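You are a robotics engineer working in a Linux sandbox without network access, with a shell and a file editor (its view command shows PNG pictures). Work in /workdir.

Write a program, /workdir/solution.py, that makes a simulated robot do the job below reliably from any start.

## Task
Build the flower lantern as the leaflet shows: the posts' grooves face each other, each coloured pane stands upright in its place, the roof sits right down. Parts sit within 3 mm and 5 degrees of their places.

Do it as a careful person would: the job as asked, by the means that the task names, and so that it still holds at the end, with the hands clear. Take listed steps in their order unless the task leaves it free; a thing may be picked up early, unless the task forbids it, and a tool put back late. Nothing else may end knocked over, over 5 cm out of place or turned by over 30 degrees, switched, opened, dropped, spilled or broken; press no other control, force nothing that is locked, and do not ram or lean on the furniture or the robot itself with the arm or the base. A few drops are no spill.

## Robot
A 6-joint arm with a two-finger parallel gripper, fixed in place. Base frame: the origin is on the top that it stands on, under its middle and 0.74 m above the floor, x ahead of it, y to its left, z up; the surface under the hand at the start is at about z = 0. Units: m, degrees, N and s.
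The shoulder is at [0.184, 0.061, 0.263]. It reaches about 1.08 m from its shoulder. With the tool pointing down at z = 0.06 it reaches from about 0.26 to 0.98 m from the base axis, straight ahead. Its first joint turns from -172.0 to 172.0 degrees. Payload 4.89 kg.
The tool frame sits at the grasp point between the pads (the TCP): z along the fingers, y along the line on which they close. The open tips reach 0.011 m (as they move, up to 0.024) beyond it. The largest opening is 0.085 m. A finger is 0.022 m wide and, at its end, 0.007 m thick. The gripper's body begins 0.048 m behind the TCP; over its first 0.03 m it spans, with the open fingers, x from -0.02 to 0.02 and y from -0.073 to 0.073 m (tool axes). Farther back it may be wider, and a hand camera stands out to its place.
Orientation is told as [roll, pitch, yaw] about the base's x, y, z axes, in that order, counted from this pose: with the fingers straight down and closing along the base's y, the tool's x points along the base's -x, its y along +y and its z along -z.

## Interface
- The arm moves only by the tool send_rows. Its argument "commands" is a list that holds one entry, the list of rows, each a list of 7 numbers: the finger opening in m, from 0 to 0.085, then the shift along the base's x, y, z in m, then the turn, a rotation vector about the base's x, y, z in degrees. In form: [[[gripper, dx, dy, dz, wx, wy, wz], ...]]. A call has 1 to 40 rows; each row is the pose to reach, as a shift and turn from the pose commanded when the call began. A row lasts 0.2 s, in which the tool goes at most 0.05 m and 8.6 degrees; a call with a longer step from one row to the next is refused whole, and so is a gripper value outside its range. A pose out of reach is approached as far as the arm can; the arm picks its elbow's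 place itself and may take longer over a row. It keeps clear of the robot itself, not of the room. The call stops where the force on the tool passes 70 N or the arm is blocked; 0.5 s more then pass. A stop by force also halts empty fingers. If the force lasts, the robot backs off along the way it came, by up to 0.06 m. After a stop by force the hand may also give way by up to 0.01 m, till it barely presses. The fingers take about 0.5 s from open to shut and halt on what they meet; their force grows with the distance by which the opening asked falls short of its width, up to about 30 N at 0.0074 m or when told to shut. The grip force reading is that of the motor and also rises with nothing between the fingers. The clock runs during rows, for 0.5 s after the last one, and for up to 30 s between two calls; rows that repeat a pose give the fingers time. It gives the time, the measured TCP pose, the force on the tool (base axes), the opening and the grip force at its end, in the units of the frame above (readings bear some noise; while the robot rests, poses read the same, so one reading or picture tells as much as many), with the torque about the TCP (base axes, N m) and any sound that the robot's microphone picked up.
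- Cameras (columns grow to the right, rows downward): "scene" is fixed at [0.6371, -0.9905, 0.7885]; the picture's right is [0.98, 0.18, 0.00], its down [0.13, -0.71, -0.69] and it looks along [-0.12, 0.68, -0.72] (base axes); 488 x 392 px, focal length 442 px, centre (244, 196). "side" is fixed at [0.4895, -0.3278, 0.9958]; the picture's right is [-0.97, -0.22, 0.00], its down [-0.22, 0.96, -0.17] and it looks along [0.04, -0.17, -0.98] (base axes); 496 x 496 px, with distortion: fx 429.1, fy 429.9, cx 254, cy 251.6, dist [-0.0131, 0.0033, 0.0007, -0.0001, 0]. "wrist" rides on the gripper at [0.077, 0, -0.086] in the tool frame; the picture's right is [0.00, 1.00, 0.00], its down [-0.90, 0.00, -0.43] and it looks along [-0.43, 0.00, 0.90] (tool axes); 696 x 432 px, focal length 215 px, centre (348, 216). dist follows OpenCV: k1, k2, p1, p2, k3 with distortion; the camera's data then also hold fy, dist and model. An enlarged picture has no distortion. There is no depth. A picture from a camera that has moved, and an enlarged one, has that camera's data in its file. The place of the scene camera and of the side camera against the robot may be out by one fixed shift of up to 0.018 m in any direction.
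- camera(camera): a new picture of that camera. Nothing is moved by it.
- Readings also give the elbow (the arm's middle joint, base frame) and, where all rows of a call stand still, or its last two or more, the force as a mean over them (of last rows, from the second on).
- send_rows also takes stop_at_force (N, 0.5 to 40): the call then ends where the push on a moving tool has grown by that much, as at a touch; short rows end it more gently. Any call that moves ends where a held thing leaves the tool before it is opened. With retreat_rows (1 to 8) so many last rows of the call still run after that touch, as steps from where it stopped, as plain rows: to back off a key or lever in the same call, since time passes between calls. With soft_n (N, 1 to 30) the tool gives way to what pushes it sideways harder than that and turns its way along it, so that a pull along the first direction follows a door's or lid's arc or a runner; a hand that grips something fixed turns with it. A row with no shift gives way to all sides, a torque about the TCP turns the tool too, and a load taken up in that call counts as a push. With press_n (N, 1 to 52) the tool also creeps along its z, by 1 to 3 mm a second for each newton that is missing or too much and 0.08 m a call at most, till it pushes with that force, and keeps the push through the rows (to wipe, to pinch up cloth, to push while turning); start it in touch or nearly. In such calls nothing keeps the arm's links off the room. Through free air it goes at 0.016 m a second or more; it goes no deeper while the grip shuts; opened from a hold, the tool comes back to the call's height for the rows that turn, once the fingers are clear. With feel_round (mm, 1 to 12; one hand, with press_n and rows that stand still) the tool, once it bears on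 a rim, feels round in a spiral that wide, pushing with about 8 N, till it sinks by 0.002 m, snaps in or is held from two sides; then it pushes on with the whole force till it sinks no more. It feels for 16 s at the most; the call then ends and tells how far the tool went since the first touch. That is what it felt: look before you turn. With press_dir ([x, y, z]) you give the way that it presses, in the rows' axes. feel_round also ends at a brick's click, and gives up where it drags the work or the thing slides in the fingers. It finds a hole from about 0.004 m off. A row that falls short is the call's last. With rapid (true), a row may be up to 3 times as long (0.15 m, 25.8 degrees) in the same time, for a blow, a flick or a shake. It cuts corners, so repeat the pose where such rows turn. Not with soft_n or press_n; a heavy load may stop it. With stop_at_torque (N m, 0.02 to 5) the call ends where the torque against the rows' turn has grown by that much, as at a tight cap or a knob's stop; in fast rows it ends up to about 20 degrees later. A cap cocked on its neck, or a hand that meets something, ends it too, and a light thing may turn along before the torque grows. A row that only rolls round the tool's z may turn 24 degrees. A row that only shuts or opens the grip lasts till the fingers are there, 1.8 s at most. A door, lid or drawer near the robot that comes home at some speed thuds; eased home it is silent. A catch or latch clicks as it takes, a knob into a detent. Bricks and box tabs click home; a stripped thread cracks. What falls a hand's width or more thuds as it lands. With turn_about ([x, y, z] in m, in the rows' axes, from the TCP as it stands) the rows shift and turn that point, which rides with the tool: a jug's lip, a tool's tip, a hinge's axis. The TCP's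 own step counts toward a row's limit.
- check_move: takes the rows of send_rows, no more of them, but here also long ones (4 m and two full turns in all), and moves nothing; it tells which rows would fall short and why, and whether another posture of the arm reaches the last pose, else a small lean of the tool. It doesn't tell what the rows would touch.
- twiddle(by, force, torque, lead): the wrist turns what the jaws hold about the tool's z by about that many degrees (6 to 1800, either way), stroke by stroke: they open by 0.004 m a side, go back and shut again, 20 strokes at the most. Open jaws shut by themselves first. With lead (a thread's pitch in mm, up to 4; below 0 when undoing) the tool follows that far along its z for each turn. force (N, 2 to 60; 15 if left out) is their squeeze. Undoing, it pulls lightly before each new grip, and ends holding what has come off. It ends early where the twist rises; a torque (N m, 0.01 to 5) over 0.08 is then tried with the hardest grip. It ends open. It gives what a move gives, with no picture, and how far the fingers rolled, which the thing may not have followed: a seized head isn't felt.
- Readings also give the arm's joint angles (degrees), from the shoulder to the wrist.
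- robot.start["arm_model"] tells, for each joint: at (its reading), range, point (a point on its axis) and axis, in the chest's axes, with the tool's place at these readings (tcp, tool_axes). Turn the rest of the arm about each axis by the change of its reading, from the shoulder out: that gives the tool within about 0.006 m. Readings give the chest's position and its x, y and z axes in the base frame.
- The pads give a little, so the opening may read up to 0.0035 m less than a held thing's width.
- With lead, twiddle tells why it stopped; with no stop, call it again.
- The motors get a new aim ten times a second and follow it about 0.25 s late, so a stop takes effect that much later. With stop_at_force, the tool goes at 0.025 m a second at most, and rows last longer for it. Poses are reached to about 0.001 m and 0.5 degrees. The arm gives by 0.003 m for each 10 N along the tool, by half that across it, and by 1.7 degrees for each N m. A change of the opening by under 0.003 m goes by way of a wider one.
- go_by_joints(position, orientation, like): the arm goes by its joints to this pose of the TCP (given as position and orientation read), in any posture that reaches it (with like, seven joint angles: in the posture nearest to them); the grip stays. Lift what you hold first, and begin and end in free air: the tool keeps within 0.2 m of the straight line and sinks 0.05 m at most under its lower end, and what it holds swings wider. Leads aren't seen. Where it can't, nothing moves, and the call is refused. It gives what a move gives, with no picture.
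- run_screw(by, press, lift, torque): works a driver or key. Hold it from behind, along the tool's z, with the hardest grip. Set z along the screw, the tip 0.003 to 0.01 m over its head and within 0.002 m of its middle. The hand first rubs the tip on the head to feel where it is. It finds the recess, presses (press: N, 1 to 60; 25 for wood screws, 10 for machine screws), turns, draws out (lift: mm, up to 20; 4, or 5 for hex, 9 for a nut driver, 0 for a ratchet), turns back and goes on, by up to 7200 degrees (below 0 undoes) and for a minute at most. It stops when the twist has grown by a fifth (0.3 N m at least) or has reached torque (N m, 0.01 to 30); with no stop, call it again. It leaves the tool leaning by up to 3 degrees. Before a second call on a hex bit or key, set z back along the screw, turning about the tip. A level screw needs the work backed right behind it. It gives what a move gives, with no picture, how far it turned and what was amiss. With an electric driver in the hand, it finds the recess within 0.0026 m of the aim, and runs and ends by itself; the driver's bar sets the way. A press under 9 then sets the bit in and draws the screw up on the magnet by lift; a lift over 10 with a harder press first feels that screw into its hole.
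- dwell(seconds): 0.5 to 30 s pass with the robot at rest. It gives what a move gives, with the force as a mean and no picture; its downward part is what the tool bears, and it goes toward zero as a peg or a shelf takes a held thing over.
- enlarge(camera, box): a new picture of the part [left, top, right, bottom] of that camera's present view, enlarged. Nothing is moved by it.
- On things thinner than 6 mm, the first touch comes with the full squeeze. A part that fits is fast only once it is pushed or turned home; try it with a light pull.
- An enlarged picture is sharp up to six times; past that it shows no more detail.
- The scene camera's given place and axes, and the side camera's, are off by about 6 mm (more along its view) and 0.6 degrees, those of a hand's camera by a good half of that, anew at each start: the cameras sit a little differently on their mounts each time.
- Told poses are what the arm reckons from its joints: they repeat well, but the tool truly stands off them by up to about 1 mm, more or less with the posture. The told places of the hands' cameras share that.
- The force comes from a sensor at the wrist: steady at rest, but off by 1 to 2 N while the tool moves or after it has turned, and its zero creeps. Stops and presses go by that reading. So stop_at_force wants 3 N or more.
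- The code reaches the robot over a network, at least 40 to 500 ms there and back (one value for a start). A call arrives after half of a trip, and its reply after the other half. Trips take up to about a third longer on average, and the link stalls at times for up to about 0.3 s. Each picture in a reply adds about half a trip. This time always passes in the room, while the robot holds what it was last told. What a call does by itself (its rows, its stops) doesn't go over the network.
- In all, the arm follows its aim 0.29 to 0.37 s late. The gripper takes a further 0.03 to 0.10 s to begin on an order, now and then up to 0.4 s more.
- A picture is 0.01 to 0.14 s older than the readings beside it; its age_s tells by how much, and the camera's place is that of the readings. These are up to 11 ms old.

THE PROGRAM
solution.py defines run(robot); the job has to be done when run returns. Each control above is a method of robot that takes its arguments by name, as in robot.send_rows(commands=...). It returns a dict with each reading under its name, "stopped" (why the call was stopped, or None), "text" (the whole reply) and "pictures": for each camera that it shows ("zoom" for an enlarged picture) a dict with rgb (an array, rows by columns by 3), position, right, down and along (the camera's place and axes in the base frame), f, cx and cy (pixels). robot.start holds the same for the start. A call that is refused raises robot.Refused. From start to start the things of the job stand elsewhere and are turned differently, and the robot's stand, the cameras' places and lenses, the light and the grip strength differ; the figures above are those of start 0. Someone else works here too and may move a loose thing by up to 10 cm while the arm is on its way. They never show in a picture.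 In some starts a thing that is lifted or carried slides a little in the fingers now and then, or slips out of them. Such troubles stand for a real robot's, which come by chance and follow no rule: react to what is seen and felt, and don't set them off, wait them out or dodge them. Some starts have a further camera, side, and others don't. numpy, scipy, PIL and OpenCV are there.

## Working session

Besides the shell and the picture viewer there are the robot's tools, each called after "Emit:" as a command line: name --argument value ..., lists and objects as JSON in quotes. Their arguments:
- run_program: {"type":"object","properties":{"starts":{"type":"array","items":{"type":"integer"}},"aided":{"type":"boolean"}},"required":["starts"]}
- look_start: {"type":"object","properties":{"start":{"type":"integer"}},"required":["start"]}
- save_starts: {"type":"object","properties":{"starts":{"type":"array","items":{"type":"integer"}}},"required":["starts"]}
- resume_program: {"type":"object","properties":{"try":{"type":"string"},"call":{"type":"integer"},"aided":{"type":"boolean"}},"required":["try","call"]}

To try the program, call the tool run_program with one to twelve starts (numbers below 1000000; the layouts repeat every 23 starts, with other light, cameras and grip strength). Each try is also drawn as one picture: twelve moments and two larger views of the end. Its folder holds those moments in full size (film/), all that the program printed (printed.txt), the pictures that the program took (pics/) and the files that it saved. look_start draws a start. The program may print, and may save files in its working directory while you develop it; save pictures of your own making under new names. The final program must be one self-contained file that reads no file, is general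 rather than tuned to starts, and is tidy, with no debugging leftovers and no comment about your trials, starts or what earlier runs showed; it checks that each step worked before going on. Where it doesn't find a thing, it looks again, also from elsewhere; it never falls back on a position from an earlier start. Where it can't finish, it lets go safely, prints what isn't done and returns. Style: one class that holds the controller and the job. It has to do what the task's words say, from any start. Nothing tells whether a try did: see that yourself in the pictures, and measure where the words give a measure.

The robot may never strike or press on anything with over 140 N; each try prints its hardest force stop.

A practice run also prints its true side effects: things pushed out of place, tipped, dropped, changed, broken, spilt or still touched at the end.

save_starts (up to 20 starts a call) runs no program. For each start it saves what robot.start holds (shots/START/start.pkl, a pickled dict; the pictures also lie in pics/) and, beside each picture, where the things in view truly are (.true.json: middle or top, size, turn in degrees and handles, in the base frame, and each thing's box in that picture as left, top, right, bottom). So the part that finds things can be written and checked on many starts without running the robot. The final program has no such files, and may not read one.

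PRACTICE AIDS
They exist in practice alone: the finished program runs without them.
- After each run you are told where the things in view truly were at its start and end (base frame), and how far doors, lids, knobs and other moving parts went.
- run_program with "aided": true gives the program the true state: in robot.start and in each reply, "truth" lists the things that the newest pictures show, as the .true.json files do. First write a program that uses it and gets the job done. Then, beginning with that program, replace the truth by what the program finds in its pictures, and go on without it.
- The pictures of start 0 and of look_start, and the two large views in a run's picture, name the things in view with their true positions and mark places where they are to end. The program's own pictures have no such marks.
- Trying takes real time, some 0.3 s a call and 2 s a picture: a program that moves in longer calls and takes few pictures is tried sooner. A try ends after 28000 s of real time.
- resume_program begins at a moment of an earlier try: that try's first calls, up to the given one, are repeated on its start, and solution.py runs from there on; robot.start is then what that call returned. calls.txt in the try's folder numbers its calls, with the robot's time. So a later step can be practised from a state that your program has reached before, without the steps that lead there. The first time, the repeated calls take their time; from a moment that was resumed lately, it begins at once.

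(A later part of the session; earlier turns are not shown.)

```bash
cd /workdir && cat src/50_arm.py
```

```text
# ---------------------------------------------------------------- the arm, the hand and its grips

SHOULDER = np.array([0.06, 0.0, 0.263])
UPPER_ARM, FOREARM, SIDE_OFFSET, WRIST_OFFSET, TOOL_LENGTH = 0.425, 0.392, 0.134, 0.1, 0.242
HAND_CAMERA = np.array([0.077, 0.0, -0.086])
CLEAR_SIGHT = unit(np.array([-0.12, 0.0, 1.0]))
WIDEST = 0.085


def arm_at(tools):
    """Where the arm's joints are for each tool pose, and whether it can take that pose."""
    forward = tools[..., :3, 2]
    wrist = tools[..., :3, 3] - TOOL_LENGTH * forward - SHOULDER
    radius = np.maximum(norm(wrist[..., :2], axis=-1), SIDE_OFFSET)
    heading = np.degrees(np.arctan2(wrist[..., 1], wrist[..., 0]) - np.arcsin(SIDE_OFFSET / radius))
    side = turn(heading[..., None] * Z)[..., :3, 1]
    link = unit(np.cross(side, forward))
    end = wrist + WRIST_OFFSET * link - SIDE_OFFSET * side
    span = norm(end, axis=-1, keepdims=True)
    bend = np.arccos(np.clip((UPPER_ARM ** 2 + span ** 2 - FOREARM ** 2) / (2 * UPPER_ARM * span), -1, 1))
    elbow = UPPER_ARM / span * (np.cos(bend) * end + np.sin(bend) * np.cross(end, side))
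    able = (span[..., 0] < UPPER_ARM + FOREARM - 0.006) & (radius > 0.28) & (np.abs((side * forward).sum(-1)) < 0.93)
    return Record(able=able, span=span[..., 0], heading=heading, side=side, link=link,
                  wrist=wrist + SHOULDER, end=end + SHOULDER, elbow=elbow + SHOULDER)


def stance_of(tool):
    """A tool pose as position, lean (a turn vector) and yaw, the yaw being one that the last joint can have."""
    lean = unit(np.cross(-Z, tool[:3, 2])) * np.degrees(np.arccos(np.clip(-tool[2, 2], -1, 1)))
    level, heading = turn(-lean) @ tool @ DOWN, arm_at(tool).heading
    yaw = (np.degrees(np.arctan2(level[1, 0], level[0, 0])) - heading + 180) % 360 - 180 + heading
    return np.r_[tool[:3, 3], lean, yaw]


def tool_at(stances):
    return pose_of(stances[..., :3]) @ turn(stances[..., 3:6]) @ turn(stances[..., 6:] * Z) @ DOWN


def route(start, end, step=0.035, swing=7.5):
    first, last = stance_of(start), stance_of(end)
    change = last - first
    count = int(max(norm(change[:3]) / step, (norm(change[3:6]) + abs(change[6])) / swing)) + 1
    return tool_at(np.linspace(first, last, count + 1)[1:])


def within_reach(tool):
    """The pose, leant away from the shoulder by as little as lets the arm reach it."""
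    leans = np.arange(0, 46)[:, None] * unit(np.cross(tool[:3, 3] - SHOULDER, Z))
    options = pose_of(tool[:3, 3], turn(leans)[:, :3, :3] @ tool[:3, :3])
    return options[arm_at(options).able.argmax()]


def boxes_of(things):
    return (np.concatenate([thing.pose @ pose_of(thing.shape.middles) for thing in things]),
            np.concatenate([thing.shape.halves for thing in things]))


def gaps(frames, halves, obstacles, enough=0.04):
    """For boxes (poses by boxes), the distance to the nearest obstacle along a separating axis."""
    poses, sizes = obstacles
    back = inverse(poses)
    middles = np.moveaxis(carried(back, frames[..., :3, 3].reshape(-1, 3)), 0, 1).reshape(*frames.shape[:2], -1, 3)
    rough = norm(np.maximum(np.abs(middles) - sizes, 0), axis=-1) - norm(halves, axis=1)[:, None]
    case, box, obstacle = np.nonzero(rough < enough)
    own = np.swapaxes(back[obstacle, :3, :3] @ frames[case, box, :3, :3], 1, 2)
    axes = np.concatenate([np.broadcast_to(np.eye(3), own.shape), own,
                           unit(np.cross(own[:, :, None], np.eye(3)).reshape(-1, 9, 3) + 1e-6)], axis=1)
    apart = (np.abs(axes @ middles[case, box, obstacle, :, None]) - np.abs(axes) @ sizes[obstacle, :, None]
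             - np.abs(axes @ np.swapaxes(own, 1, 2)) @ halves[box, :, None])
    least = np.full(frames.shape[:2], enough)
    np.minimum.at(least, (case, box), apart.max((1, 2), initial=-1))
    return least


def shape_gaps(poses, shape, obstacles):
    return gaps(poses[:, None] @ pose_of(shape.middles), shape.halves, obstacles)


def arm_gaps(tools, obstacles):
    """The least distance from the wrist's housings and the forearm to an obstacle."""
    arm = arm_at(tools)
    links = [(arm.wrist + 0.05 * arm.link, arm.link), (arm.end + 0.06 * arm.side, arm.link),
             ((arm.end + arm.elbow) / 2, unit(arm.end - arm.elbow))]
    frames = [pose_of(middle, np.stack([way, arm.side, np.cross(way, arm.side)], -1)) for middle, way in links]
    halves = np.array([[0.1, 0.045, 0.06], [0.045, 0.125, 0.045], [FOREARM / 2, 0.045, 0.045]])
    return gaps(np.stack(frames, 1), halves, obstacles).min(1)


def way_out(tools):
    """The most upward direction in which open fingers slide off what is between them."""
    closing = tools[..., :3, 1]
    return unit(Z - closing[..., 2:] * closing - 1e-3 * tools[..., :3, 2])


def grips_of(*families):
    """Tool poses in a part's frame, with their widths and costs.

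    A family gives the width, the turns of the part that look alike to the hand, tool poses on its
    surface where the fingers go in, how deep they go with the cost of that, and their leans."""
    found = []
    for width, alike, entries, depths, leans in families:
        for entry, (depth, cost), lean in itertools.product(entries, depths.items(), {*leans, *(-a for a in leans)}):
            ahead = (depth / 2 - 11 * abs(np.sin(np.radians(lean)))) * MM / np.cos(np.radians(lean))
            tool = entry @ shift(z=depth * MM / 2) @ turn(lean * Y) @ shift(z=ahead - finger_reach(width))
            found += [(same @ tool, width, cost) for same in alike]
    poses, widths, costs = map(np.array, zip(*found))
    return Record(poses=poses, widths=widths, costs=costs)


def turns_of(count):
    return turn(np.arange(count)[:, None] * 360 / count * Z)


SLIGHT, STEEP = (0, 4, 8, 12, 16, 20, 30, 45), (0, 15, 30, 45, 60)
FROM_X, FROM_Y = turn(-90 * Y), turn(90 * Z) @ turn(-90 * Y)

# For each kind of part: its shape, the turns that leave it the same, the ways it can lie, how far it
# sinks into its place, and its grips.
KINDS = dict(
    base=dict(shape=BASE, same=turns_of(4), rests=[np.eye(4)]),
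    candle=dict(shape=CANDLE, same=turns_of(24), rests=[np.eye(4), turn(90 * X)], entry=0.005, grips=grips_of(
        (0.038, turns_of(24), [shift(z=0.015) @ DOWN], {21: 0, 15: 2}, SLIGHT),
        (0.038, turns_of(24), [shift(0.019, 0, z) @ FROM_X for z in (0.004, 0.01)], {33: 1, 26: 1.5}, STEEP),
        (0.038, turns_of(24), [shift(z=-0.015)], {21: 2}, STEEP))),
    post=dict(shape=POST, same=turns_of(1), rests=[np.eye(4)] + list(turn(90 * X) @ turns_of(4)), entry=0.016, grips=grips_of(
        (0.016, turns_of(4), [shift(z=0.0675) @ DOWN], {36: 0, 24: 1}, SLIGHT),
        (0.016, turns_of(4), [shift(0.008, 0, z) @ FROM_X for z in np.arange(-4, 5) * 0.013], {14.5: 1, 10: 2.5}, STEEP),
        (0.016, turns_of(4), [shift(z=-0.0675)], {24: 2}, STEEP))),
    pane=dict(shape=PANE, same=turns_of(2), rests=[np.eye(4), turn(90 * X), turn(90 * X)], entry=0.119, grips=grips_of(
        (0.003, turns_of(2), [shift(z=0.0545) @ DOWN], {34: 0, 22: 1}, SLIGHT),
        (0.003, turns_of(2), [shift(x, 0, 0.0545) @ DOWN for x in (-0.028, -0.014, 0.014, 0.028)]
         + [shift(0.039, 0, z) @ FROM_X for z in np.arange(-3, 4) * 0.014]
         + [shift(x, 0, -0.0545) for x in (-0.028, 0, 0.028)], {28: 1.5, 16: 2.5}, STEEP),
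        (0.078, turns_of(2), [shift(0, 0.0015, z) @ FROM_Y for z in np.arange(-4, 5) * 0.01],
         {12: 2, 7: 2.5, 2: 3.5}, (0, 10, 20, 30, 40, 50)))),
    roof=dict(shape=ROOF, same=turns_of(4), rests=[np.eye(4)], entry=0.009, grips=grips_of(
        (0.025, turns_of(4), [shift(z=0.044) @ DOWN], {20: 0, 15: 1.5}, SLIGHT))))
```

```bash
cd /workdir && cat src/60_job.py
```

```text
# ---------------------------------------------------------------- the job

class LanternBuilder:
    """A step that goes wrong raises RuntimeError; the part is then looked for anew and tried again."""

    def __init__(self, robot):
        self.robot = robot
        self.held = self.grip = self.mount = self.board = self.base = None
        self.things, self.fitted, self.done = [], [], []
        self.opening = WIDEST
        self.read(robot.start)
        self.aim = self.tool

    # ------------------------------------------------------------ moving

    def read(self, reply):
        axes = Rotation.from_euler("xyz", reply["orientation"], degrees=True).as_matrix()
        self.tool, self.width = pose_of(reply["position"], axes) @ DOWN, reply["gripper_width"]
        if self.held:
            self.held.pose = self.tool @ inverse(self.grip)

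    def send(self, poses, **options):
        """Moves through the poses; tells whether the last was reached."""
        for first in range(0, len(poses), 20):
            batch = poses[first:first + 20]
            rows = np.c_[np.full(len(batch), self.opening), batch[:, :3, 3] - self.aim[:3, 3],
                         turn_between(self.aim, batch)]
            width = self.width
            reply = self.robot.send_rows(commands=[rows.tolist()], **options)
            self.read(reply)
            halted = reply["stopped"] or "out of reach" in reply["text"]
            self.aim = self.tool if halted else batch[-1]
            if self.held and ("left the tool" in reply["text"] or self.width < 0.4 * width):
                self.held.lost, self.held = True, None
                raise RuntimeError("it slipped out of the fingers")
            if halted:
                return False
        return True

    def set_fingers(self, opening):
        self.opening = float(np.clip(opening, 0, WIDEST))
        self.send(np.array([self.aim] * 3))

    def feel(self, goal, force=8.0):
        """Moves slowly to the goal; tells whether it got there without meeting anything."""
        return self.send(route(self.aim, goal, 0.004, 2), stop_at_force=force)

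    def settle(self, goal):
        """Takes out what the tool still misses of the goal."""
        for _ in range(3):
            miss, twist = goal[:3, 3] - self.tool[:3, 3], turn_between(self.tool, goal)
            if norm(miss[:2]) < 0.4 * MM and abs(miss[2]) < MM and norm(twist) < 0.3:
                break
            self.feel(pose_of(self.aim[:3, 3] + 0.8 * miss, (turn(0.8 * twist) @ self.aim)[:3, :3]))

    def obstacles(self, *ignored):
        return boxes_of([thing for thing in self.present() if not any(thing is other for other in (self.held, *ignored))])

    def room_at(self, tools):
        """The least distance from the hand, the arm and what is held to anything else."""
        obstacles = self.obstacles()
        room = np.minimum(shape_gaps(tools, hand_shape(self.width, max(self.opening - self.width, 0) / 2), obstacles).min(1),
                          arm_gaps(tools, obstacles))
        if self.held:
            room = np.minimum(room, shape_gaps(tools @ inverse(self.grip), self.held.shape, obstacles).min(1))
        return room

    def travel(self, goal):
        """Goes straight up, across at the least height that clears everything, and straight down."""
        for height in np.arange(min(self.aim[2, 3], goal[2, 3]), 0.55, 0.01):
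            start, end = (within_reach(shift(z=max(height - pose[2, 3], 0)) @ pose) for pose in (self.aim, goal))
            if self.room_at(np.r_[[start], route(start, end, 0.015)]).min() > 0.02:
                corners = [self.aim, start, end, goal]
                legs = [route(a, b) for a, b in zip(corners, corners[1:]) if not np.allclose(a, b, atol=1e-4)]
                if not self.send(np.concatenate(legs + [[goal]])):
                    raise RuntimeError("the arm was stopped on its way")
                return
        raise RuntimeError("there is no clear way")

    # ------------------------------------------------------------ seeing

    def present(self):
        return [thing for thing in self.things if not thing.lost]

    def snap(self, points, margin=0.015):
        """A picture from the hand's camera, enlarged to just show the points."""
        eye = self.tool @ pose_of(HAND_CAMERA) @ turn(-25.54 * Y) @ turn(90 * Z) @ self.mount.pose
        local = carried(inverse(eye), points)
        wide = self.robot.start["pictures"]["wrist"]
        size = np.array(np.shape(wide["rgb"])[1::-1])
        pixels = np.concatenate([(local[:, :2] + side) / np.maximum(local[:, 2:], 0.03) for side in (margin, -margin)])
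        pixels = np.clip(pixels * wide["f"] + [wide["cx"], wide["cy"]], 0, size)
        half = size / 2 * max((np.ptp(pixels, axis=0) / size).max(), 1 / 6)
        middle = np.clip((pixels.min(0) + pixels.max(0)) / 2, half, size - half)
        reply = self.robot.enlarge(camera="wrist", box=np.rint(np.r_[middle - half, middle + half]).astype(int).tolist())
        return view_of(reply["pictures"]["zoom"], self.mount, [Record(pose=self.tool, shape=hand_shape(self.width))])

    def face(self, middle, lean=(0, 0), distance=0.26, yaw=None):
        """Brings the camera to look at a point, from as many degrees toward the board's x and y as the arm can."""
        wanted = np.cross(Z, self.board.pose[:3, :2] @ lean)
        outward = unit(np.cross(middle - SHOULDER, Z))
        heading = arm_at(pose_of(middle) @ DOWN).heading
        yaw = stance_of(self.aim)[6] if yaw is None else yaw + stance_of(self.board.pose @ DOWN)[6]
        share, out, swing, back = np.array(list(itertools.product(
            (1, 0.6, 0.3), (0, 8, 16, 24, 32), (0, -30, 30, -60, 60, -90, 90), (0, 0.04, 0.08, 0.14)))).T
        yaws = np.clip((yaw + swing - heading + 180) % 360 - 180, -135, 135) + heading
        tools = tool_at(np.c_[np.tile(middle, (len(out), 1)), np.outer(share, wanted) + np.outer(out, outward), yaws])
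        tools = tools @ pose_of(-HAND_CAMERA - np.outer(distance + back, CLEAR_SIGHT))
        cost = 4 * (1 - share) + out / 10 + np.abs(swing) / 50 + back / 0.05
        cost[~arm_at(tools).able | (self.room_at(tools) < 0.03) | (tools[:, 2, 3] < 0.17)] = np.inf
        if np.isinf(cost.min()):
            raise RuntimeError("there is no place to look from")
        self.travel(tools[cost.argmin()])

    def look(self, points, *where):
        self.face((points.min(0) + points.max(0)) / 2, *where)
        return self.snap(points)

    def survey(self, middle, reach, distance, leans):
        """Pictures of a patch of the table from several sides."""
        corners = middle * [1, 1, 0] + block((-1.4, 1.4), (-1, 1), (0,)) * reach @ self.board.pose[:3, :3].T
        if not self.held:
            self.opening = WIDEST
        return [self.look(corners, lean, distance, 90) for lean in leans]

    @staticmethod
    def corners(*things):
        return np.vstack([carried(thing.pose, thing.shape.points) for thing in things])

    def measure(self, thing, views, spread):
        """Fits a thing to the views; gives how well its edges and colour then match."""
        things = [thing] + [other for other in self.present() if other is not thing]
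        support = fit(views, [thing], [freedom([thing], spread)], things)[0]
        return support * min(colour_share(views, thing, things) / 0.6, 1)

    def best_pose(self, thing, poses, views, spread):
        results = []
        for thing.pose in poses:
            results.append((self.measure(thing, views, spread), thing.pose))
        score, thing.pose = max(results, key=lambda result: result[0])
        return score

    def recognise(self, thing, views):
        """Fits a thing that is about where it is thought to be, and tells which way round it is."""
        score = self.measure(thing, views, doubt(3, 3, 3, 3, 3, 12 if thing.kind == "post" else 3))
        upright = abs(thing.pose[2, 2]) > 0.9
        if thing.kind in ("post", "pane") and upright and thing.pose[2, 2] < 0:
            thing.pose = thing.pose @ turn(180 * X)
        if thing.kind == "post":
            ends = [thing.pose] + [thing.pose @ turn(180 * X)] * (not upright)
            score = self.best_pose(thing, np.concatenate([end @ turns_of(4) for end in ends]), views, doubt(0.5, 0.5, 1, 0.5, 0.5, 3))
        if thing.kind == "pane" and not upright and self.stem_height(thing, views) > 0:
            thing.pose = thing.pose @ turn(180 * X)
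        thing.lost = score < 0.4
        return not thing.lost

    def stem_height(self, pane, views):
        """Where the dark leaves of a pane's print lie along it; they belong below the middle."""
        spots = block(np.arange(-30, 31), (0,), np.arange(-48, 49)) * MM
        points, others, heights = carried(pane.pose, spots), [t for t in self.present() if t is not pane], []
        for view in views:
            rgb = pixels_at(view.rgb, project(view, points)[:, None])[:, 0]
            leaf = (rgb.max(1) < 0.55 * np.median(rgb.max(1))) & (rgb[:, 1] > 0.97 * rgb.max(1))
            heights += list(spots[leaf & in_sight(view, points, others), 2])
        return np.sum(heights)

    def inspect(self, thing):
        points = self.corners(thing)
        return self.recognise(thing, [self.look(points, lean) for lean in ((-22, -10), (22, -10), (0, 20))])

    def guesses(self, thing, views, middle, seed=0):
        """Poses at which the views seem to show the thing, best first."""
        others, found = [other for other in self.present() if other is not thing], []
        for thing.pose in likely_poses(views, thing, others, middle, seed):
            found.append((self.measure(thing, views, doubt(2, 2, 2, 3, 3, 6)), thing.pose))
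        return [pose for score, pose in sorted(found, key=lambda guess: -guess[0]) if score > 0.25]

    def find(self, thing):
        """Searches round where the thing was last, then over the board and beside it."""
        thing.lost = True
        places = [thing.pose[:3, 3].copy(), *carried(self.board.pose, np.array(
            [(0, -0.05, 0), (-0.27, -0.1, 0), (0, -0.3, 0), (0.27, -0.1, 0), (-0.3, 0.15, 0), (0, 0.08, 0)]))]
        for seed, middle in enumerate(places):
            views = self.survey(middle, 0.17, 0.42, ((-18, -12), (18, -12), (18, 12), (-18, 12)))
            for thing.pose in self.guesses(thing, views, middle, seed)[:2]:
                if self.inspect(thing):
                    return
        raise LookupError(f"the {thing.name} is nowhere to be seen")

    # ------------------------------------------------------------ taking stock

    def add(self, name, pose, colour, shape=None, kind=None):
        thing = Record(name=name, pose=pose, colour=colour, kind=kind, lost=False, **KINDS.get(kind, dict(shape=shape)))
        self.things.append(thing)
        return thing

    def locate_board(self):
        """Finds the board in the first pictures, or else by looking round, and confirms it from above."""
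        self.board = self.add("board", np.eye(4), "mat", BOARD)
        fittings = self.add("stand, rack and rail", np.eye(4), "wood", FITTINGS)
        room = [self.board, fittings, self.add("table", np.eye(4), None, TABLE), self.add("wall", np.eye(4), None, WALL)]
        leaflet = self.add("leaflet", np.eye(4), "cream", LEAFLET)
        views = [view_of(picture, mount_for(picture)) for picture in self.robot.start["pictures"].values()]
        self.send(route(self.aim, within_reach(shift(z=max(0.4 - self.aim[2, 3], 0)) @ self.aim)))
        for _ in range(5):
            _, pose = find_board(views)
            for thing in room:
                thing.pose = pose
            leaflet.pose = pose @ LEAFLET_PLACE
            self.face((pose @ shift(0, -0.06, 0))[:3, 3], (0, -5), 0.52, 90)
            picture = self.robot.camera(camera="wrist")["pictures"]["wrist"]
            self.mount = mount_for(picture)
            views = [view_of(picture, self.mount, [Record(pose=self.tool, shape=hand_shape(self.width))])]
            support = fit(views, room[:2], [freedom(self.things, doubt(12, 12, 0.1, 0.1, 0.1, 2)),
                                            freedom([self.mount], doubt(1, 1, 4, 0.4, 0.4, 0.1))], self.things, 200)
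            if support.min() > 0.4:
                return views
            scene = self.robot.camera(camera="scene")["pictures"]["scene"]
            views.append(view_of(scene, mount_for(scene)))
        raise LookupError("the work board is nowhere to be seen")

    def calibrate(self, views, *parts):
        """Fits the camera's seat on the hand together with the board and the given parts."""
        room = [thing for thing in self.things if not thing.kind]
        freedoms = [freedom([self.mount], doubt(3, 3, 3, 0.4, 0.4, 0.4))]
        freedoms += [freedom(group, doubt(3, 3, 0.5, 0.05, 0.05, 0.5)) for group in (room, *([part] for part in parts))]
        fit(views, [*room[:2], *parts], freedoms, self.present())

    def take_stock(self):
        """Finds the board and every part, and calibrates the hand's camera on the way."""
        views = self.locate_board()
        middle = (self.board.pose @ shift(0, -0.06, 0))[:3, 3]
        overview = self.survey(middle, 0.23, 0.5, ((-16, -12), (16, -12), (0, 12)))
        self.calibrate(views + overview)
        posts = [self.add("post", self.board.pose @ socket, "wood", kind="post") for socket in STAND_SOCKETS]
        panes = [self.add(f"{colour} pane", self.board.pose @ slot, colour, kind="pane")
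                 for colour, slot in zip(PANE_PLACES, RACK_SLOTS)]
        shares = [[colour_share(overview, Record(**{**vars(pane), "colour": colour}), self.things[:2]) for pane in panes]
                  for colour in PANE_PLACES]
        order = max(itertools.permutations(range(4)), key=lambda slots: sum(map(list.__getitem__, shares, slots)))
        for pane, slot in zip(panes, order):
            pane.pose = self.board.pose @ RACK_SLOTS[slot]
        for kind, colour in (("base", "wood"), ("roof", "wood"), ("candle", "cream")):
            part = self.add(kind, pose_of(middle), colour, kind=kind)
            guesses = self.guesses(part, overview, middle)
            part.pose, part.lost = (guesses + [pose_of(middle)])[0], not guesses
        self.base, roof, candle = self.things[-3:]
        if self.base.lost:
            self.find(self.base)
        groups = [(panes, ((-20, 0), 0.3, 0), ((-20, -25), 0.3, 45)),
                  ([self.base], ((0, -20), 0.24, 90), ((20, 10), 0.24, 0), ((-20, 10), 0.24, -90)),
                  (posts, ((15, 15), 0.26, -45), ((-15, -15), 0.26, 0))]
        close = [[self.look(self.corners(*parts), *where) for where in places] for parts, *places in groups]
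        self.calibrate(overview + sum(close, []), self.base)
        for (parts, *_), pictures in zip(groups, close):
            for part in parts:
                self.recognise(part, pictures)
        self.square_base(self.board.pose)
        for part in self.things:
            if part.lost:
                self.find(part)
        return candle, posts, panes, roof

    def square_base(self, like):
        """Of the base's four equal sides, calls that one the back which is most like the given pose's."""
        self.base.pose = min(self.base.pose @ self.base.same, key=lambda pose: norm(turn_between(like, pose)))

    # ------------------------------------------------------------ choosing grips

    def effort(self, part, pose, chosen):
        """How awkward the chosen grips are with the part at this pose, and the room that the fingers have."""
        tools, widths = pose @ part.grips.poses[chosen], part.grips.widths[chosen]
        arm, lean = arm_at(tools), np.degrees(np.arccos(np.clip(-tools[:, 2, 2], -1, 1)))
        twist = np.degrees(np.arccos(np.clip((tools[:, :3, 0] * arm.link).sum(1), -1, 1)))
        cost = (lean / 35) ** 2 + lean / 50 + (twist / 150) ** 2 + 30 * np.maximum(arm.span - 0.79, 0)
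        room = np.where(arm.able & (lean < 72) & (twist < 150), 0.01, -1.0)
        ground = [thing for thing in self.things if thing.name in ("board", "table")]
        others, itself = self.obstacles(part, *ground), boxes_of([Record(pose=pose, shape=part.shape)])
        for width, (out, up) in itertools.product(set(widths), ((0, 0), (0.02, 0), (0.04, 0), (0.04, 0.035), (0.04, 0.08))):
            live = np.nonzero((room > 0) & (widths == width))[0]
            if len(live):
                hand = hand_shape(width, 0.003)
                moved = pose_of(out * way_out(tools[live]) + up * Z) @ tools[live]
                spare = np.where(np.arange(len(hand.halves)) < 4, 0, 0.002)
                fits = ((shape_gaps(moved, hand, boxes_of(ground)) > spare).all(1) & (arm_gaps(moved, self.obstacles(part)) > 0.01)
                        & (shape_gaps(moved, hand, itself)[:, 4:] > 0.001).all(1))
                room[live] = np.minimum(room[live], np.where(fits, (shape_gaps(moved, hand, others) - spare).min(1), -1))
        return np.where(room > 0, cost + 3 * (1 - room / 0.01) ** 2, np.inf), room

    def plan(self, part, pose, goals):
        """The easiest grip that takes the part from the pose to one of the goals, or None."""
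        first, room = self.effort(part, pose, np.arange(len(part.grips.costs)))
        first, best = first + part.grips.costs, None
        for goal in goals:
            for same in part.same:
                target = goal.anchor.pose @ goal.place @ same
                extra = goal.cost + norm(turn_between(pose, target)) / 300
                chosen = np.nonzero(first + extra < (best.cost if best else np.inf))[0]
                if len(chosen):
                    second, room_there = self.effort(part, target, chosen)
                    k = np.argmin(first[chosen] + second)
                    index, cost = chosen[k], first[chosen[k]] + second[k] + extra
                    if cost < (best.cost if best else np.inf):
                        best = Record(**{**vars(goal), "place": goal.place @ same, "cost": cost}, rooms=(room[index], room_there[k]),
                                      grip=part.grips.poses[index], width=part.grips.widths[index])
        return best

    # ------------------------------------------------------------ handling parts

    def still_there(self, part, views):
        views.append(self.snap(self.corners(part)))
        pose = part.pose
        if self.measure(part, views[-1:], doubt(1.5, 1.5, 1.5, 1, 1, 1)) < 0.35:
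            part.pose, part.lost = pose, True
            raise RuntimeError("it is no longer where it was")
        part.pose = pose
        self.measure(part, views, doubt(1, 1, 1, 1, 1, 1))

    def pick(self, part, plan):
        def tool(out):
            return pose_of(out * way_out(part.pose @ plan.grip)) @ part.pose @ plan.grip

        self.opening = min(plan.width + 0.006 + 1.6 * plan.rooms[0], WIDEST)
        views = []
        self.travel(within_reach(shift(z=0.06) @ tool(0.045)))
        self.still_there(part, views)
        if not self.send(route(self.aim, within_reach(tool(0.045)), 0.015)):
            raise RuntimeError("the hand met something")
        self.still_there(part, views)
        if not self.feel(tool(0)) and norm((self.tool - tool(0))[:3, 3]) > 0.003:
            raise RuntimeError("the hand met something")
        self.settle(tool(0))
        self.set_fingers(0)
        if not -0.004 < self.width - plan.width < 0.003 or self.width < 0.001:
            raise RuntimeError("the fingers missed it")
        self.held, self.grip = part, plan.grip
        if not self.feel(within_reach(shift(z=0.025) @ self.aim), 15):
            raise RuntimeError("it is caught on something")

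    def check_hold(self, plan, tipped):
        """Measures how the held part sits in the fingers and where its place is, in the same pictures."""
        part = self.held
        group = [self.base, *self.fitted] if plan.anchor is self.base else self.things[:2]
        views = [self.snap(self.corners(part), 0.01)]
        target = Record(pose=plan.anchor.pose @ plan.place, shape=part.shape)
        views.append(self.snap(self.corners(*group) if plan.anchor is self.base else self.corners(target), 0.02))
        closing = unit(self.tool[:3, 1] * [1, 1, 0])
        pivot = pose_of(self.tool[:3, 3], np.c_[np.cross(closing, Z), closing, Z])
        spread = doubt(0.8 + 3 * tipped, 0.5, 4, 0.3, 0.6 + 2 * tipped, 1.5 if part.kind == "roof" else 0.4)
        support = fit(views, [part, *group], [freedom([part], spread, pivot), freedom(group, doubt(1.5, 1.5, 0.4, 0.05, 0.05, 0.7))], self.present())
        self.grip = inverse(part.pose) @ self.tool
        return support

    def put(self, part, plan, tipped):
        def tool(height):
            return shift(z=height) @ plan.anchor.pose @ plan.place @ self.grip

        def height():
            return (self.tool - tool(0))[2, 3]

        self.travel(within_reach(tool(plan.entry + 0.025)))
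        self.check_hold(plan, tipped)
        for aside in np.array([(0, 0), (0, 0), (1, 1), (-1, -1), (1, -1), (-1, 1)]) * 1.2 * MM:
            self.feel(tool(plan.entry + 0.005))
            self.check_hold(plan, 0)
            self.settle(shift(*aside) @ tool(plan.entry + 0.004))
            self.feel(shift(z=-height() - 0.003) @ self.aim, 5)
            if abs(height()) > 0.002:
                self.check_hold(plan, 0)
            if 0.002 < height() < plan.entry - 0.004:
                self.feel(shift(z=-height() - 0.003) @ self.aim, 14)
            if height() < 0.002:
                break
            self.feel(shift(z=plan.entry + 0.005 - height()) @ self.aim, 25)
        else:
            raise RuntimeError("it does not go into its place")
        self.let_go(plan.width + 0.006 + 1.2 * plan.rooms[1])

    def let_go(self, opening):
        self.held = None
        self.set_fingers(opening)
        self.feel(within_reach(pose_of(0.04 * way_out(self.aim)) @ self.aim), 15)

    def sits_right(self, part, place):
        """Looks whether a part is in its place on the base."""
        group = [self.base, *self.fitted]
        points = self.corners(part, self.base)
        views = [self.look(points, lean) for lean in ((-15, -15), (15, 5))]
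        support = fit(views, [part, *group], [freedom([part], doubt(1.5, 1.5, 2, 2, 2, 2)),
                                              freedom(group, doubt(1.5, 1.5, 0.4, 0.05, 0.05, 0.7))], self.present())
        part.lost = support[0] < 0.35
        errors = inverse(self.base.pose @ place @ part.same) @ part.pose
        twist = norm(turn_between(np.eye(4), errors)[:, :2 if part.kind == "candle" else 3], axis=1).min()
        return not part.lost and norm(errors[0, :3, 3]) < 0.0022 and twist < 3.5

    def install(self, part, place):
        goal = Record(anchor=self.base, place=place, entry=part.entry, cost=0)
        for attempt in range(10):
            try:
                if part.lost or (attempt or part.kind in ("candle", "roof")) and not self.inspect(part):
                    self.find(part)
                plan = self.plan(part, part.pose, [goal])
                if not plan:
                    raise LookupError(f"there is no way to take hold of the {part.name}")
                tipped = min(norm(part.pose[2, :3] - (plan.anchor.pose @ plan.place)[2, :3]), 1)
                self.pick(part, plan)
                self.put(part, plan, tipped)
                if plan.anchor is self.base and self.sits_right(part, place):
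                    self.fitted.append(part)
                    return
            except RuntimeError as trouble:
                print(f"{part.name}: {trouble}")
                if self.held:
                    raise LookupError(f"the {part.name} could not be placed")
                self.let_go(self.width + 0.02)
        raise LookupError(f"the {part.name} could not be fitted")

    def build(self):
        try:
            candle, posts, panes, roof = self.take_stock()
            self.install(candle, CANDLE_PLACE)
            for place in POST_PLACES:
                posts.sort(key=lambda post: norm(turn_between(post.pose, self.base.pose @ place)))
                self.install(posts.pop(0), place)
            for pane in panes:
                self.install(pane, PANE_PLACES[pane.colour])
            self.install(roof, ROOF_PLACE)
            print("The lantern is built.")
        except (LookupError, RuntimeError) as trouble:
            print(f"Not done: {trouble}")


def run(robot):
    LanternBuilder(robot).build()
```

```bash
cd /workdir && cat build.py dev/harness.py dev/replay.py dev/show.py; cat /tmp/t9.py; ls runs | tail -30; ls runs/010_start276 | head -20
```

```text
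import glob,sys
src=''.join(open(f).read() for f in sorted(glob.glob('/workdir/src/*.py'))).rstrip()+'\n'
open('/workdir/dev/lantern.py','w').write(src)
if len(sys.argv)>1:
    extra=''.join('\n\n'+open(f'/workdir/dev/{a}.py').read() for a in sys.argv[1:] if a!='final')
    open('/workdir/solution.py','w').write(src+extra)
# ---- practice harness (never part of the final program)
import sys, os, pickle, traceback, time, functools
np.set_printoptions(precision=2,suppress=True,linewidth=200)
def pstr(T): return '%s %s'%((T[:3,3]*1e3).round(1),Rotation.from_matrix(T[:3,:3]).as_euler('xyz',degrees=True).round(1))
class Spy:
    def __init__(s,r): s.r=r; s.start=r.start; s.Refused=r.Refused; s.n=0; s.f=open('calls.pkl','wb'); s.dump('start',{},r.start)
    def dump(s,name,kw,rep):
        rep=dict(rep); rep['pictures']={k:dict(v,rgb=cv2.imencode('.png',np.asarray(v['rgb']))[1]) for k,v in rep.get('pictures',{}).items()}
        pickle.dump((name,kw,rep),s.f); s.f.flush()
    def __getattr__(s,name):
        def call(**kw):
            rep=getattr(s.r,name)(**kw); s.n+=1; s.dump(name,kw,rep)
            if rep.get('stopped') or 'out of reach' in rep['text'] or 'heard' in rep['text']:
                print('   #%d'%s.n,str(rep.get('stopped'))[:60],[l[:80] for l in rep['text'].split('\n') if 'reach' in l or 'heard' in l],rep.get('position'),rep.get('time'))
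            return rep
        return call
def traced():
    B=LanternBuilder
    def rel(s,T): return pstr(inverse(s.board.pose)@T)
    def wrap(name,say):
        f=getattr(B,name,None)
        if f is None: return
        @functools.wraps(f)
        def g(s,*a,**k):
            t=time.process_time(); r=f(s,*a,**k)
            print('#%d %s'%(s.robot.n,name),say(s,r,*a),'(%.0fs)'%(time.process_time()-t) if time.process_time()-t>3 else '',flush=True); return r
        setattr(B,name,g)
    wrap('locate_board',lambda s,r:pstr(s.board.pose))
    wrap('calibrate',lambda s,r,*a:'mount '+pstr(s.mount.pose)+' board '+pstr(s.board.pose)+str(LAST[0]))
    wrap('guesses',lambda s,r,t,*a:t.name+' %d '%len(r)+' | '.join(rel(s,p) for p in r[:2]))
    wrap('recognise',lambda s,r,t,*a:'%s %s %s %s'%(t.name,r,rel(s,t.pose),np.array(SC[-9 if t.kind=='post' and abs(t.pose[2,2])<.9 else -5 if t.kind=='post' else -1:])))
    wrap('still_there',lambda s,r,t,*a:'%s %s %s'%(t.name,rel(s,t.pose),np.array(SC[-2:])))
    wrap('plan',lambda s,r,t,p,*a:'%s cost %.1f w %.3f rooms %s pick %s to %s %s lean %.0f'%(t.name,r.cost,r.width,np.array(r.rooms)*1e3,stance_of(p@r.grip)[[3,4,6]].round(),r.anchor.name,pstr(r.place),norm(stance_of(r.anchor.pose@r.place@r.grip)[3:6])) if r else None)
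    wrap('pick',lambda s,r,t,p:'%s w %.4f grip %s'%(t.name,s.width,pstr(inverse(s.grip@DOWN))))
    wrap('check_hold',lambda s,r,p,*a:'%s grip %s off %s'%(LAST[0][:2],pstr(inverse(s.grip@DOWN)),pstr(inverse(p.anchor.pose@p.place)@s.held.pose)))
    wrap('put',lambda s,r,t,p,*a:'%s off %s'%(t.name,pstr(inverse(p.anchor.pose@p.place)@t.pose)))
    wrap('sits_right',lambda s,r,t,p:'%s %s %s off %s base %s'%(t.name,r,LAST[0][:2],pstr(inverse(s.base.pose@p)@t.pose),rel(s,s.base.pose)))
    wrap('stem_height',lambda s,r,*a:r)
    wrap('nudge',lambda s,r,t,*a:'%s %s %s'%(t.name,r,rel(s,t.pose)))
    LAST=[None];SC=[]
    f0=fit
    def fit2(*a,**k): LAST[0]=f0(*a,**k); return LAST[0]
    globals()['fit']=fit2
    m0=B.measure
    def m2(*a,**k): SC.append(m0(*a,**k)); return SC[-1]
    B.measure=m2
SETUP=[]
def run(robot):
    out=sys.stdout; sys.stdout=open('log.txt','w'); traced()
    try:
        job=LanternBuilder(Spy(robot))
        for f in SETUP: f(job)
        job.build()
    except Exception: traceback.print_exc(file=sys.stdout)
    print('cpu %.0f'%time.process_time())
    sys.stdout.close(); sys.stdout=out
    print(''.join(l for l in open('log.txt') if l[0] not in '# ')[-300:])
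"""replay.py RUN_DIR [extra]: runs the current source against the recorded replies (pictures come as recorded)."""
import sys,os,pickle,cv2,numpy as np
def calls(d):
    f=open(d+'/calls.pkl','rb');out=[]
    while True:
        try: n,k,r=pickle.load(f)
        except Exception: return out
        for v in r['pictures'].values(): v['rgb']=cv2.imdecode(v['rgb'],1)
        out.append((n,k,r))
class End(BaseException): pass
class Fake:
    class Refused(Exception): pass
    def __init__(s,d,stop=10**9): s.c=calls(d); s.start=s.c[0][2]; s.n=0; s.stop=stop
    def __getattr__(s,name):
        def call(**kw):
            s.n+=1
            if s.n>=len(s.c) or s.n>s.stop or s.c[s.n][0]!=name: raise End('diverged/ended at %d'%s.n)
            return s.c[s.n][2]
        return call
def replay(d,stop=10**9,extra=(),quiet=False):
    G={}
    exec(compile(open('/workdir/dev/lantern.py').read(),'/workdir/dev/lantern.py','exec'),G)
    for e in ('harness',*extra): exec(open(f'/workdir/dev/{e}.py').read(),G)
    if not quiet: G['traced']()
    job=G['LanternBuilder'](Fake(d,stop))
    for f in G['SETUP']: f(job)
    try: job.build()
    except End as e: print(e)
    return job,G
if __name__=='__main__': replay(sys.argv[1],extra=sys.argv[2:])
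import pickle,cv2,numpy as np,sys
def sheet(ims,out,cols=3,scale=.66):
    ims=[cv2.resize(i,None,fx=scale,fy=scale,interpolation=cv2.INTER_AREA) for i in ims]
    h=max(i.shape[0] for i in ims);w=max(i.shape[1] for i in ims)
    rows=(len(ims)+cols-1)//cols
    M=np.zeros((rows*h,cols*w,3),np.uint8)
    for k,i in enumerate(ims): M[k//cols*h:k//cols*h+i.shape[0],k%cols*w:k%cols*w+i.shape[1]]=i
    cv2.imwrite(out,M[...,::-1])
np.set_printoptions(precision=4,suppress=True,linewidth=200)
import lantern as Ln
from lantern import *
def hand_screen(p,R,w): return Record(pose=pose_of(p,R),shape=hand_shape(max(w,0)))
def logview(e,mount): 
    v=view_of(e[4],mount,[hand_screen(e[1],e[2],e[3])]); v.raw=e[4]['rgb']; v.tool=pose_of(e[1],e[2]); return v
def draw(v,subjects,things,k=1):
    im=cv2.resize(getattr(v,'raw',v.rgb.astype(np.uint8)),None,fx=k,fy=k,interpolation=cv2.INTER_CUBIC)
    for t in subjects:
        P,_=outline(v,t,things)
        for u in (project(v,P)+.5)*k-.5: cv2.circle(im,(int(round(u[0]*16)),int(round(u[1]*16))),14,(255,0,255),-1,cv2.LINE_AA,4)
    return im
def pstr(T): return '%s %s'%((T[:3,3]*1e3).round(1),Rotation.from_matrix(T[:3,:3]).as_euler('xyz',degrees=True).round(2))
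import sys;sys.path.insert(0,'dev')
from show import *
from replay import *
c=calls(sys.argv[1]);a,b=int(sys.argv[2]),int(sys.argv[3])
B=turn(45*Z)[:3,:3];ref=None
for n in range(a,b):
    name,kw,r=c[n]
    if name!='send_rows': continue
    T=pose_of(r['position'],Rotation.from_euler('xyz',r['orientation'],degrees=True).as_matrix())@DOWN
    rows=np.array(kw['commands'][0]);tip=(T@shift(z=.1))[:3,3]
    if ref is None: ref=np.r_[tip[:2],0]
    print(n,len(rows),'cmd',(B@rows[-1,1:4]*1e3).round(1),(B@rows[-1,4:]).round(2),'| tcp',(B@(T[:3,3]-ref)*1e3).round(1),'tip',(B@(tip-ref)*1e3).round(1)[:2],'F',(B@r['ft_force']).round(1),r['joint angles'][1:5],'STOP' if r['stopped'] else '')
003_start2
004_start2
005_start0
006_start0
007_start101
007_start102
007_start103
007_start104
007_start105
007_start106
007_start108
007_start109
007_start110
007_start111
007_start112
007_start113
008_start0
010_start276
010_start279
010_start282
010_start283
010_start284
010_start285
010_start286
010_start287
010_start290
010_start291
010_start295
010_start297
calls.pkl
calls.txt
film
film.png
log.txt
pics
printed.txt
solution.py
```

View /workdir/start0/pics/000_scene.png

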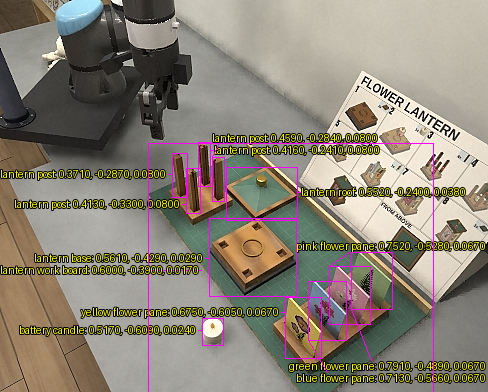

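```bash
cd /workdir && cut -c1-190 runs/010_start284/log.txt | sed -n '20,125p'
```

```text
#39 pick candle w 0.0375 grip [ -0.   -0.  -16.9] [  0.   0. 150.] 
#42 check_hold [0.69 0.78] grip [ -0.2   0.1 -17.8] [ -0.1  -0.2 150. ] off [ 0.8 -0.3 29.5] [ 0.  -0.1 -0.3] 
#45 check_hold [0.67 0.76] grip [ -0.    0.3 -18.4] [ -0.1  -0.4 150. ] off [ 0.5 -0.5  9.9] [-0.  -0.4 -0.3] 
   #49 stopped in row 4: the force on the tool changed by as much a [] [0.5262, -0.3931, 0.0755] 87.5
#51 put candle off [-0.3 -0.7 -1.2] [ 0.2  0.3 -0.3] 
#55 sits_right candle True [0.74 0.83] off [ 0.7  0.1 -0.7] [ -0.   -0.2 134.7] base [ -0.3 -55.1  43.2] [-0.1 -0.  -0. ] 
#55 plan post cost 0.0 w 0.016 rooms [10. 10.] pick [  0.  -0. -45.] to base [ 43.  -43.   51.5] [ 0.  0. 90.] lean 0 
#57 still_there post [-235.5  -90.1   78.8] [-0.  0. 90.] [0.65 0.65] 
#59 still_there post [-235.4  -90.1   78.3] [ 0.1  0.  90. ] [0.64 0.66] 
#65 pick post w 0.0160 grip [ -0.    0.  -56.1] [ 0.  0. 90.] 
#68 check_hold [0.75 0.76] grip [  0.1   0.3 -55.8] [ 0.   0.1 90. ] off [ 0.4  0.2 41.3] [0.1 0.  0. ] 
#71 check_hold [0.72 0.78] grip [ -0.5   0.4 -55.9] [ 0.7  0.1 90. ] off [-0.4  1.7 21.2] [ 0.7 -0.   0. ] 
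#77 put post off [ 0.2 -0.4 -1.1] [0.2 0.2 0. ] 
#81 sits_right post True [0.58 0.8 ] off [ 0.2 -0.1 -1. ] [ 0.  -0.  -0.3] base [ -0.5 -55.4  43.3] [-0.1 -0.   0. ] 
#81 plan post cost 0.0 w 0.016 rooms [10. 10.] pick [  0.  -0. -45.] to base [43.  43.  51.5] [  0.   0. 180.] lean 0 
#83 still_there post [-175.5  -25.1   78.8] [  0.   -0.  179.9] [0.64 0.64] 
#85 still_there post [-175.5  -25.1   78.3] [  0.   -0.2 179.9] [0.67 0.66] 
#91 pick post w 0.0160 grip [ -0.   -0.  -56.1] [   0.   -0. -180.] 
#94 check_hold [0.74 0.9 ] grip [  0.5  -0.1 -55.9] [ -0.    0.2 179.9] off [ 0.5  0.6 41.2] [-0.1  0.  -0. ] 
#97 check_hold [0.69 0.9 ] grip [  0.7   0.3 -55.9] [ -0.    0.3 179.9] off [ 0.3  0.5 21.2] [-0.1  0.  -0.2] 
   #101 stopped in row 6: the force on the tool changed by as much a [] [0.5862, -0.3932, 0.1497] 168.2
#103 put post off [-0.   0.1 -1. ] [-0.  -0.3 -0.1] 
#107 sits_right post True [0.61 0.8 ] off [ 0.7  0.2 -0.9] [ 0.3 -0.5  0.3] base [ -0.4 -55.2  43.2] [-0.1 -0.  -0. ] 
#107 plan post cost 0.0 w 0.016 rooms [10. 10.] pick [  0.   0. -46.] to base [-43.  -43.   51.5] [0. 0. 0.] lean 0 
#109 still_there post [-175.7  -90.1   78.9] [-0.1  0.1 -0.5] [0.6 0.6] 
#111 still_there post [-175.6  -90.1   78.9] [-0.1  0.  -0.3] [0.56 0.58] 
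#117 pick post w 0.0160 grip [ -0.    0.  -56.1] [0. 0. 0.] 
#120 check_hold [0.62 0.75] grip [  0.6   0.2 -56.8] [-0.1 -0.2  0.1] off [ 0.5  1.1 39.9] [ 0.  -0.3  0.2] 
#123 check_hold [0.58 0.77] grip [  0.8   0.  -57.1] [-0.  -0.2  0.2] off [ 0.2  0.5 21. ] [ 0.1 -0.2  0.3] 
   #127 stopped in row 6: the force on the tool changed by as much a [] [0.4639, -0.3923, 0.1509] 206.7
#129 put post off [-0.  -0.3 -1.3] [-0.  -0.  -0.2] 
#133 sits_right post True [0.63 0.75] off [ 0.2  0.3 -0.9] [ 0.1 -0.2 -0.4] base [ -0.2 -55.1  43.1] [-0.1 -0.  -0. ] 
#133 plan post cost 0.0 w 0.016 rooms [10. 10.] pick [  0.   0. -45.] to base [-43.   43.   51.5] [  0.   0. -90.] lean 0 
#135 still_there post [-235.5  -25.1   78.8] [ -0.1  -0.1 -90.3] [0.68 0.68] 
#137 still_there post [-235.5  -25.1   78.9] [ -0.1  -0.1 -90.3] [0.61 0.63] 
#141 pick post w 0.0160 grip [ -0.   -0.  -56.1] [ -0.   0. -90.] 
#144 check_hold [0.6  0.79] grip [  0.3   0.2 -56.9] [  0.3   0.1 -90. ] off [-0.3  0.2 39.9] [ 0.2  0.1 -0.3] 
#147 check_hold [0.61 0.78] grip [  0.    0.7 -57. ] [  0.2   0.2 -90. ] off [-0.4 -0.3 21.1] [0.2 0.2 0.1] 
   #151 stopped in row 6: the force on the tool changed by as much a [] [0.5258, -0.3322, 0.1509] 244.1
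#153 put post off [-0.5  0.2 -1. ] [0.1 0.2 0.1] 
#157 sits_right post True [0.61 0.7 ] off [-0.1 -0.1 -0.8] [-0.1  0.  -0.3] base [ -0.3 -55.2  43.3] [-0.1  0.  -0. ] 
#157 plan green pane cost 0.0 w 0.003 rooms [10. 10.] pick [  0.   0. -45.] to base [ 0.  43.  54.5] [0. 0. 0.] lean 0 
#159 still_there green pane [204.5  64.7  65.8] [-0.   0.3  0.1] [0.8 0.8] 
#161 still_there green pane [204.5  64.6  65.8] [-0.1  0.4  0. ] [0.74 0.79] 
#167 pick green pane w 0.0028 grip [ -0.   0. -45.] [0. 0. 0.] 
#170 check_hold [0.85 0.85] grip [  0.4   0.4 -45.6] [ 0.1 -0.7 -0.1] off [  0.3   0.2 143. ] [-0.  -0.8 -0.1] 
#173 check_hold [0.85 0.85] grip [ -0.6   0.4 -44.8] [ 0.2 -0.1 -0. ] off [ -1.2   0.1 124.4] [-0.3  0.3 -0. ] 
   #177 stopped in row 12: the force on the tool changed by as much  [] [0.5564, -0.3636, 0.1426] 288.2
#179 put green pane off [ 0.3 -0.4 -0.7] [ 0.1 -0.2 -0. ] 
#183 sits_right green pane True [0.85 0.73] off [ 0.3 -0.2 -0.5] [ 0.3 -0.1  0.1] base [ -0.4 -55.1  43.3] [-0.   0.1 -0. ] 
#183 plan blue pane cost 0.6 w 0.003 rooms [10. 10.] pick [  0.   0. -45.] to base [-43.    0.   54.5] [  0.   0. -90.] lean 0 
#185 still_there blue pane [204.4 -45.2  66. ] [0.1 0.2 0.1] [0.82 0.82] 
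#187 still_there blue pane [204.4 -45.2  66. ] [0.  0.4 0.1] [0.72 0.8 ] 
#193 pick blue pane w 0.0028 grip [ -0.   0. -45.] [0. 0. 0.] 
#196 check_hold [0.85 0.87] grip [  0.2  -0.3 -45.1] [-0.1 -0.5  0.1] off [ -0.5  -0.7 143.5] [-0.2 -0.5  0.2] 
#199 check_hold [0.81 0.84] grip [ -0.1  -0.5 -44.5] [-0.  -0.6  0.2] off [ -1.3  -0.3 124.7] [-0.  -0.1  0.4] 
   #204 stopped in row 12: the force on the tool changed by as much  [] [0.495, -0.3631, 0.1425] 334.6
#206 put blue pane off [ 0.5 -0.1 -0.3] [-0.  -0.2 -0.1] 
#210 sits_right blue pane True [0.85 0.73] off [-0.3  0.3 -0.6] [ -0.2  -0.  179.7] base [ -0.6 -54.9  43.7] [ 0.1  0.  -0.1] 
#210 plan yellow pane cost 0.6 w 0.003 rooms [10. 10.] pick [  0.  -0. -45.] to base [43.   0.  54.5] [  0.   0. -90.] lean 0 
#212 still_there yellow pane [ 204.5 -100.4   66.2] [ 0.   0.2 -0. ] [0.8 0.8] 
#214 still_there yellow pane [ 204.1 -100.3   66.4] [ 0.   0.5 -0. ] [0.8 0.8] 
#217 pick yellow pane w 0.0028 grip [ -0.   0. -45.] [0. 0. 0.] 
#220 check_hold [0.85 0.74] grip [  0.5  -0.5 -44.5] [-0.  -0.7  0.1] off [  0.7  -0.8 144.8] [-0.  -0.5  0.6] 
#223 check_hold [0.83 0.71] grip [  0.4  -0.5 -43.5] [ 0.  -0.9  0.1] off [ -0.6  -0.3 125.3] [ 0.1 -0.1  0.1] 
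   #226 stopped in row 12: the force on the tool changed by as much  [] [0.5565, -0.4241, 0.1424] 377.8
#228 put yellow pane off [0.2 0.4 0.8] [ 0.1 -0.1  0.1] 
#232 sits_right yellow pane True [0.84 0.71] off [ 0.1  0.6 -0.8] [ 0.4 -0.2 -0.2] base [ -0.5 -54.8  43.4] [ 0.1  0.  -0.1] 
#232 plan pink pane cost 0.0 w 0.003 rooms [10. 10.] pick [  0.   0. -45.] to base [ -0.  -43.   54.5] [ 0.  0. -0.] lean 0 
#234 still_there pink pane [204.4   9.9  66.1] [-0.1  0.3 -0. ] [0.8 0.8] 
#236 still_there pink pane [204.1   9.9  66.2] [-0.1  0.6 -0. ] [0.76 0.79] 
#242 pick pink pane w 0.0028 grip [ -0.   0. -45.] [0. 0. 0.] 
#245 check_hold [0.77 0.59] grip [ -0.5   0.3 -45.1] [ 0.1  0.2 -0.1] off [ -1.9   0.5 143.5] [-0.2  0.7 -0.3] 
#248 check_hold [0.84 0.6 ] grip [ -1.1   0.2 -45. ] [0.2 0.4 0. ] off [ -1.2   0.4 123.7] [-0.2  0.4 -0.1] 
   #253 stopped in row 12: the force on the tool changed by as much  [] [0.4954, -0.4234, 0.1424] 425.0
#255 put pink pane off [-0.6  0.4 -0.7] [ 0.1  0.2 -0.1] 
#259 sits_right pink pane True [0.84 0.79] off [ 0.8 -0.2 -1. ] [  -0.4   -0.2 -180. ] base [ -0.4 -54.9  43.4] [-0.   0.  -0.1] 
#265 recognise roof True [-140.1   71.8   24. ] [ 0.1  0.2 90. ] [0.68] 
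#265 plan roof cost 0.0 w 0.025 rooms [10. 10.] pick [  0.   0. -45.] to base [  0.   0. 124.] [ 0.  0. 90.] lean 0 
#267 still_there roof [-139.7   71.8   22.9] [-0.2  0.  90. ] [0.79 0.79] 
#269 still_there roof [-139.8   71.8   22.9] [-0.2  0.  90.1] [0.74 0.78] 
#275 pick roof w 0.0249 grip [ -0.    0.  -48.2] [ 0.  0. 90.] 
#278 check_hold [0.81 0.54] grip [ -0.2   0.2 -48.2] [ 0.2  0.  89.8] off [ 0.9 -0.3 33.6] [-0.1 -0.  -0.1] 
#281 check_hold [0.78 0.62] grip [  0.2   0.1 -48.3] [ 0.1  0.1 89.7] off [ 0.7 -0.2 14.3] [-0.2  0.  -0.2] 
   #283 stopped in row 4: the force on the tool changed by as much a [] [0.5263, -0.3933, 0.2161] 471.4
#285 put roof off [ 0.1 -0.3  0.3] [-0.2  0.   0.3] 
#289 sits_right roof True [0.79 0.47] off [0.4 0.1 0.7] [ 0.1  0.  90.5] base [ -0.1 -54.9  43.3] [-0.  -0.  -0.1] 
The lantern is built.
cpu 15
```

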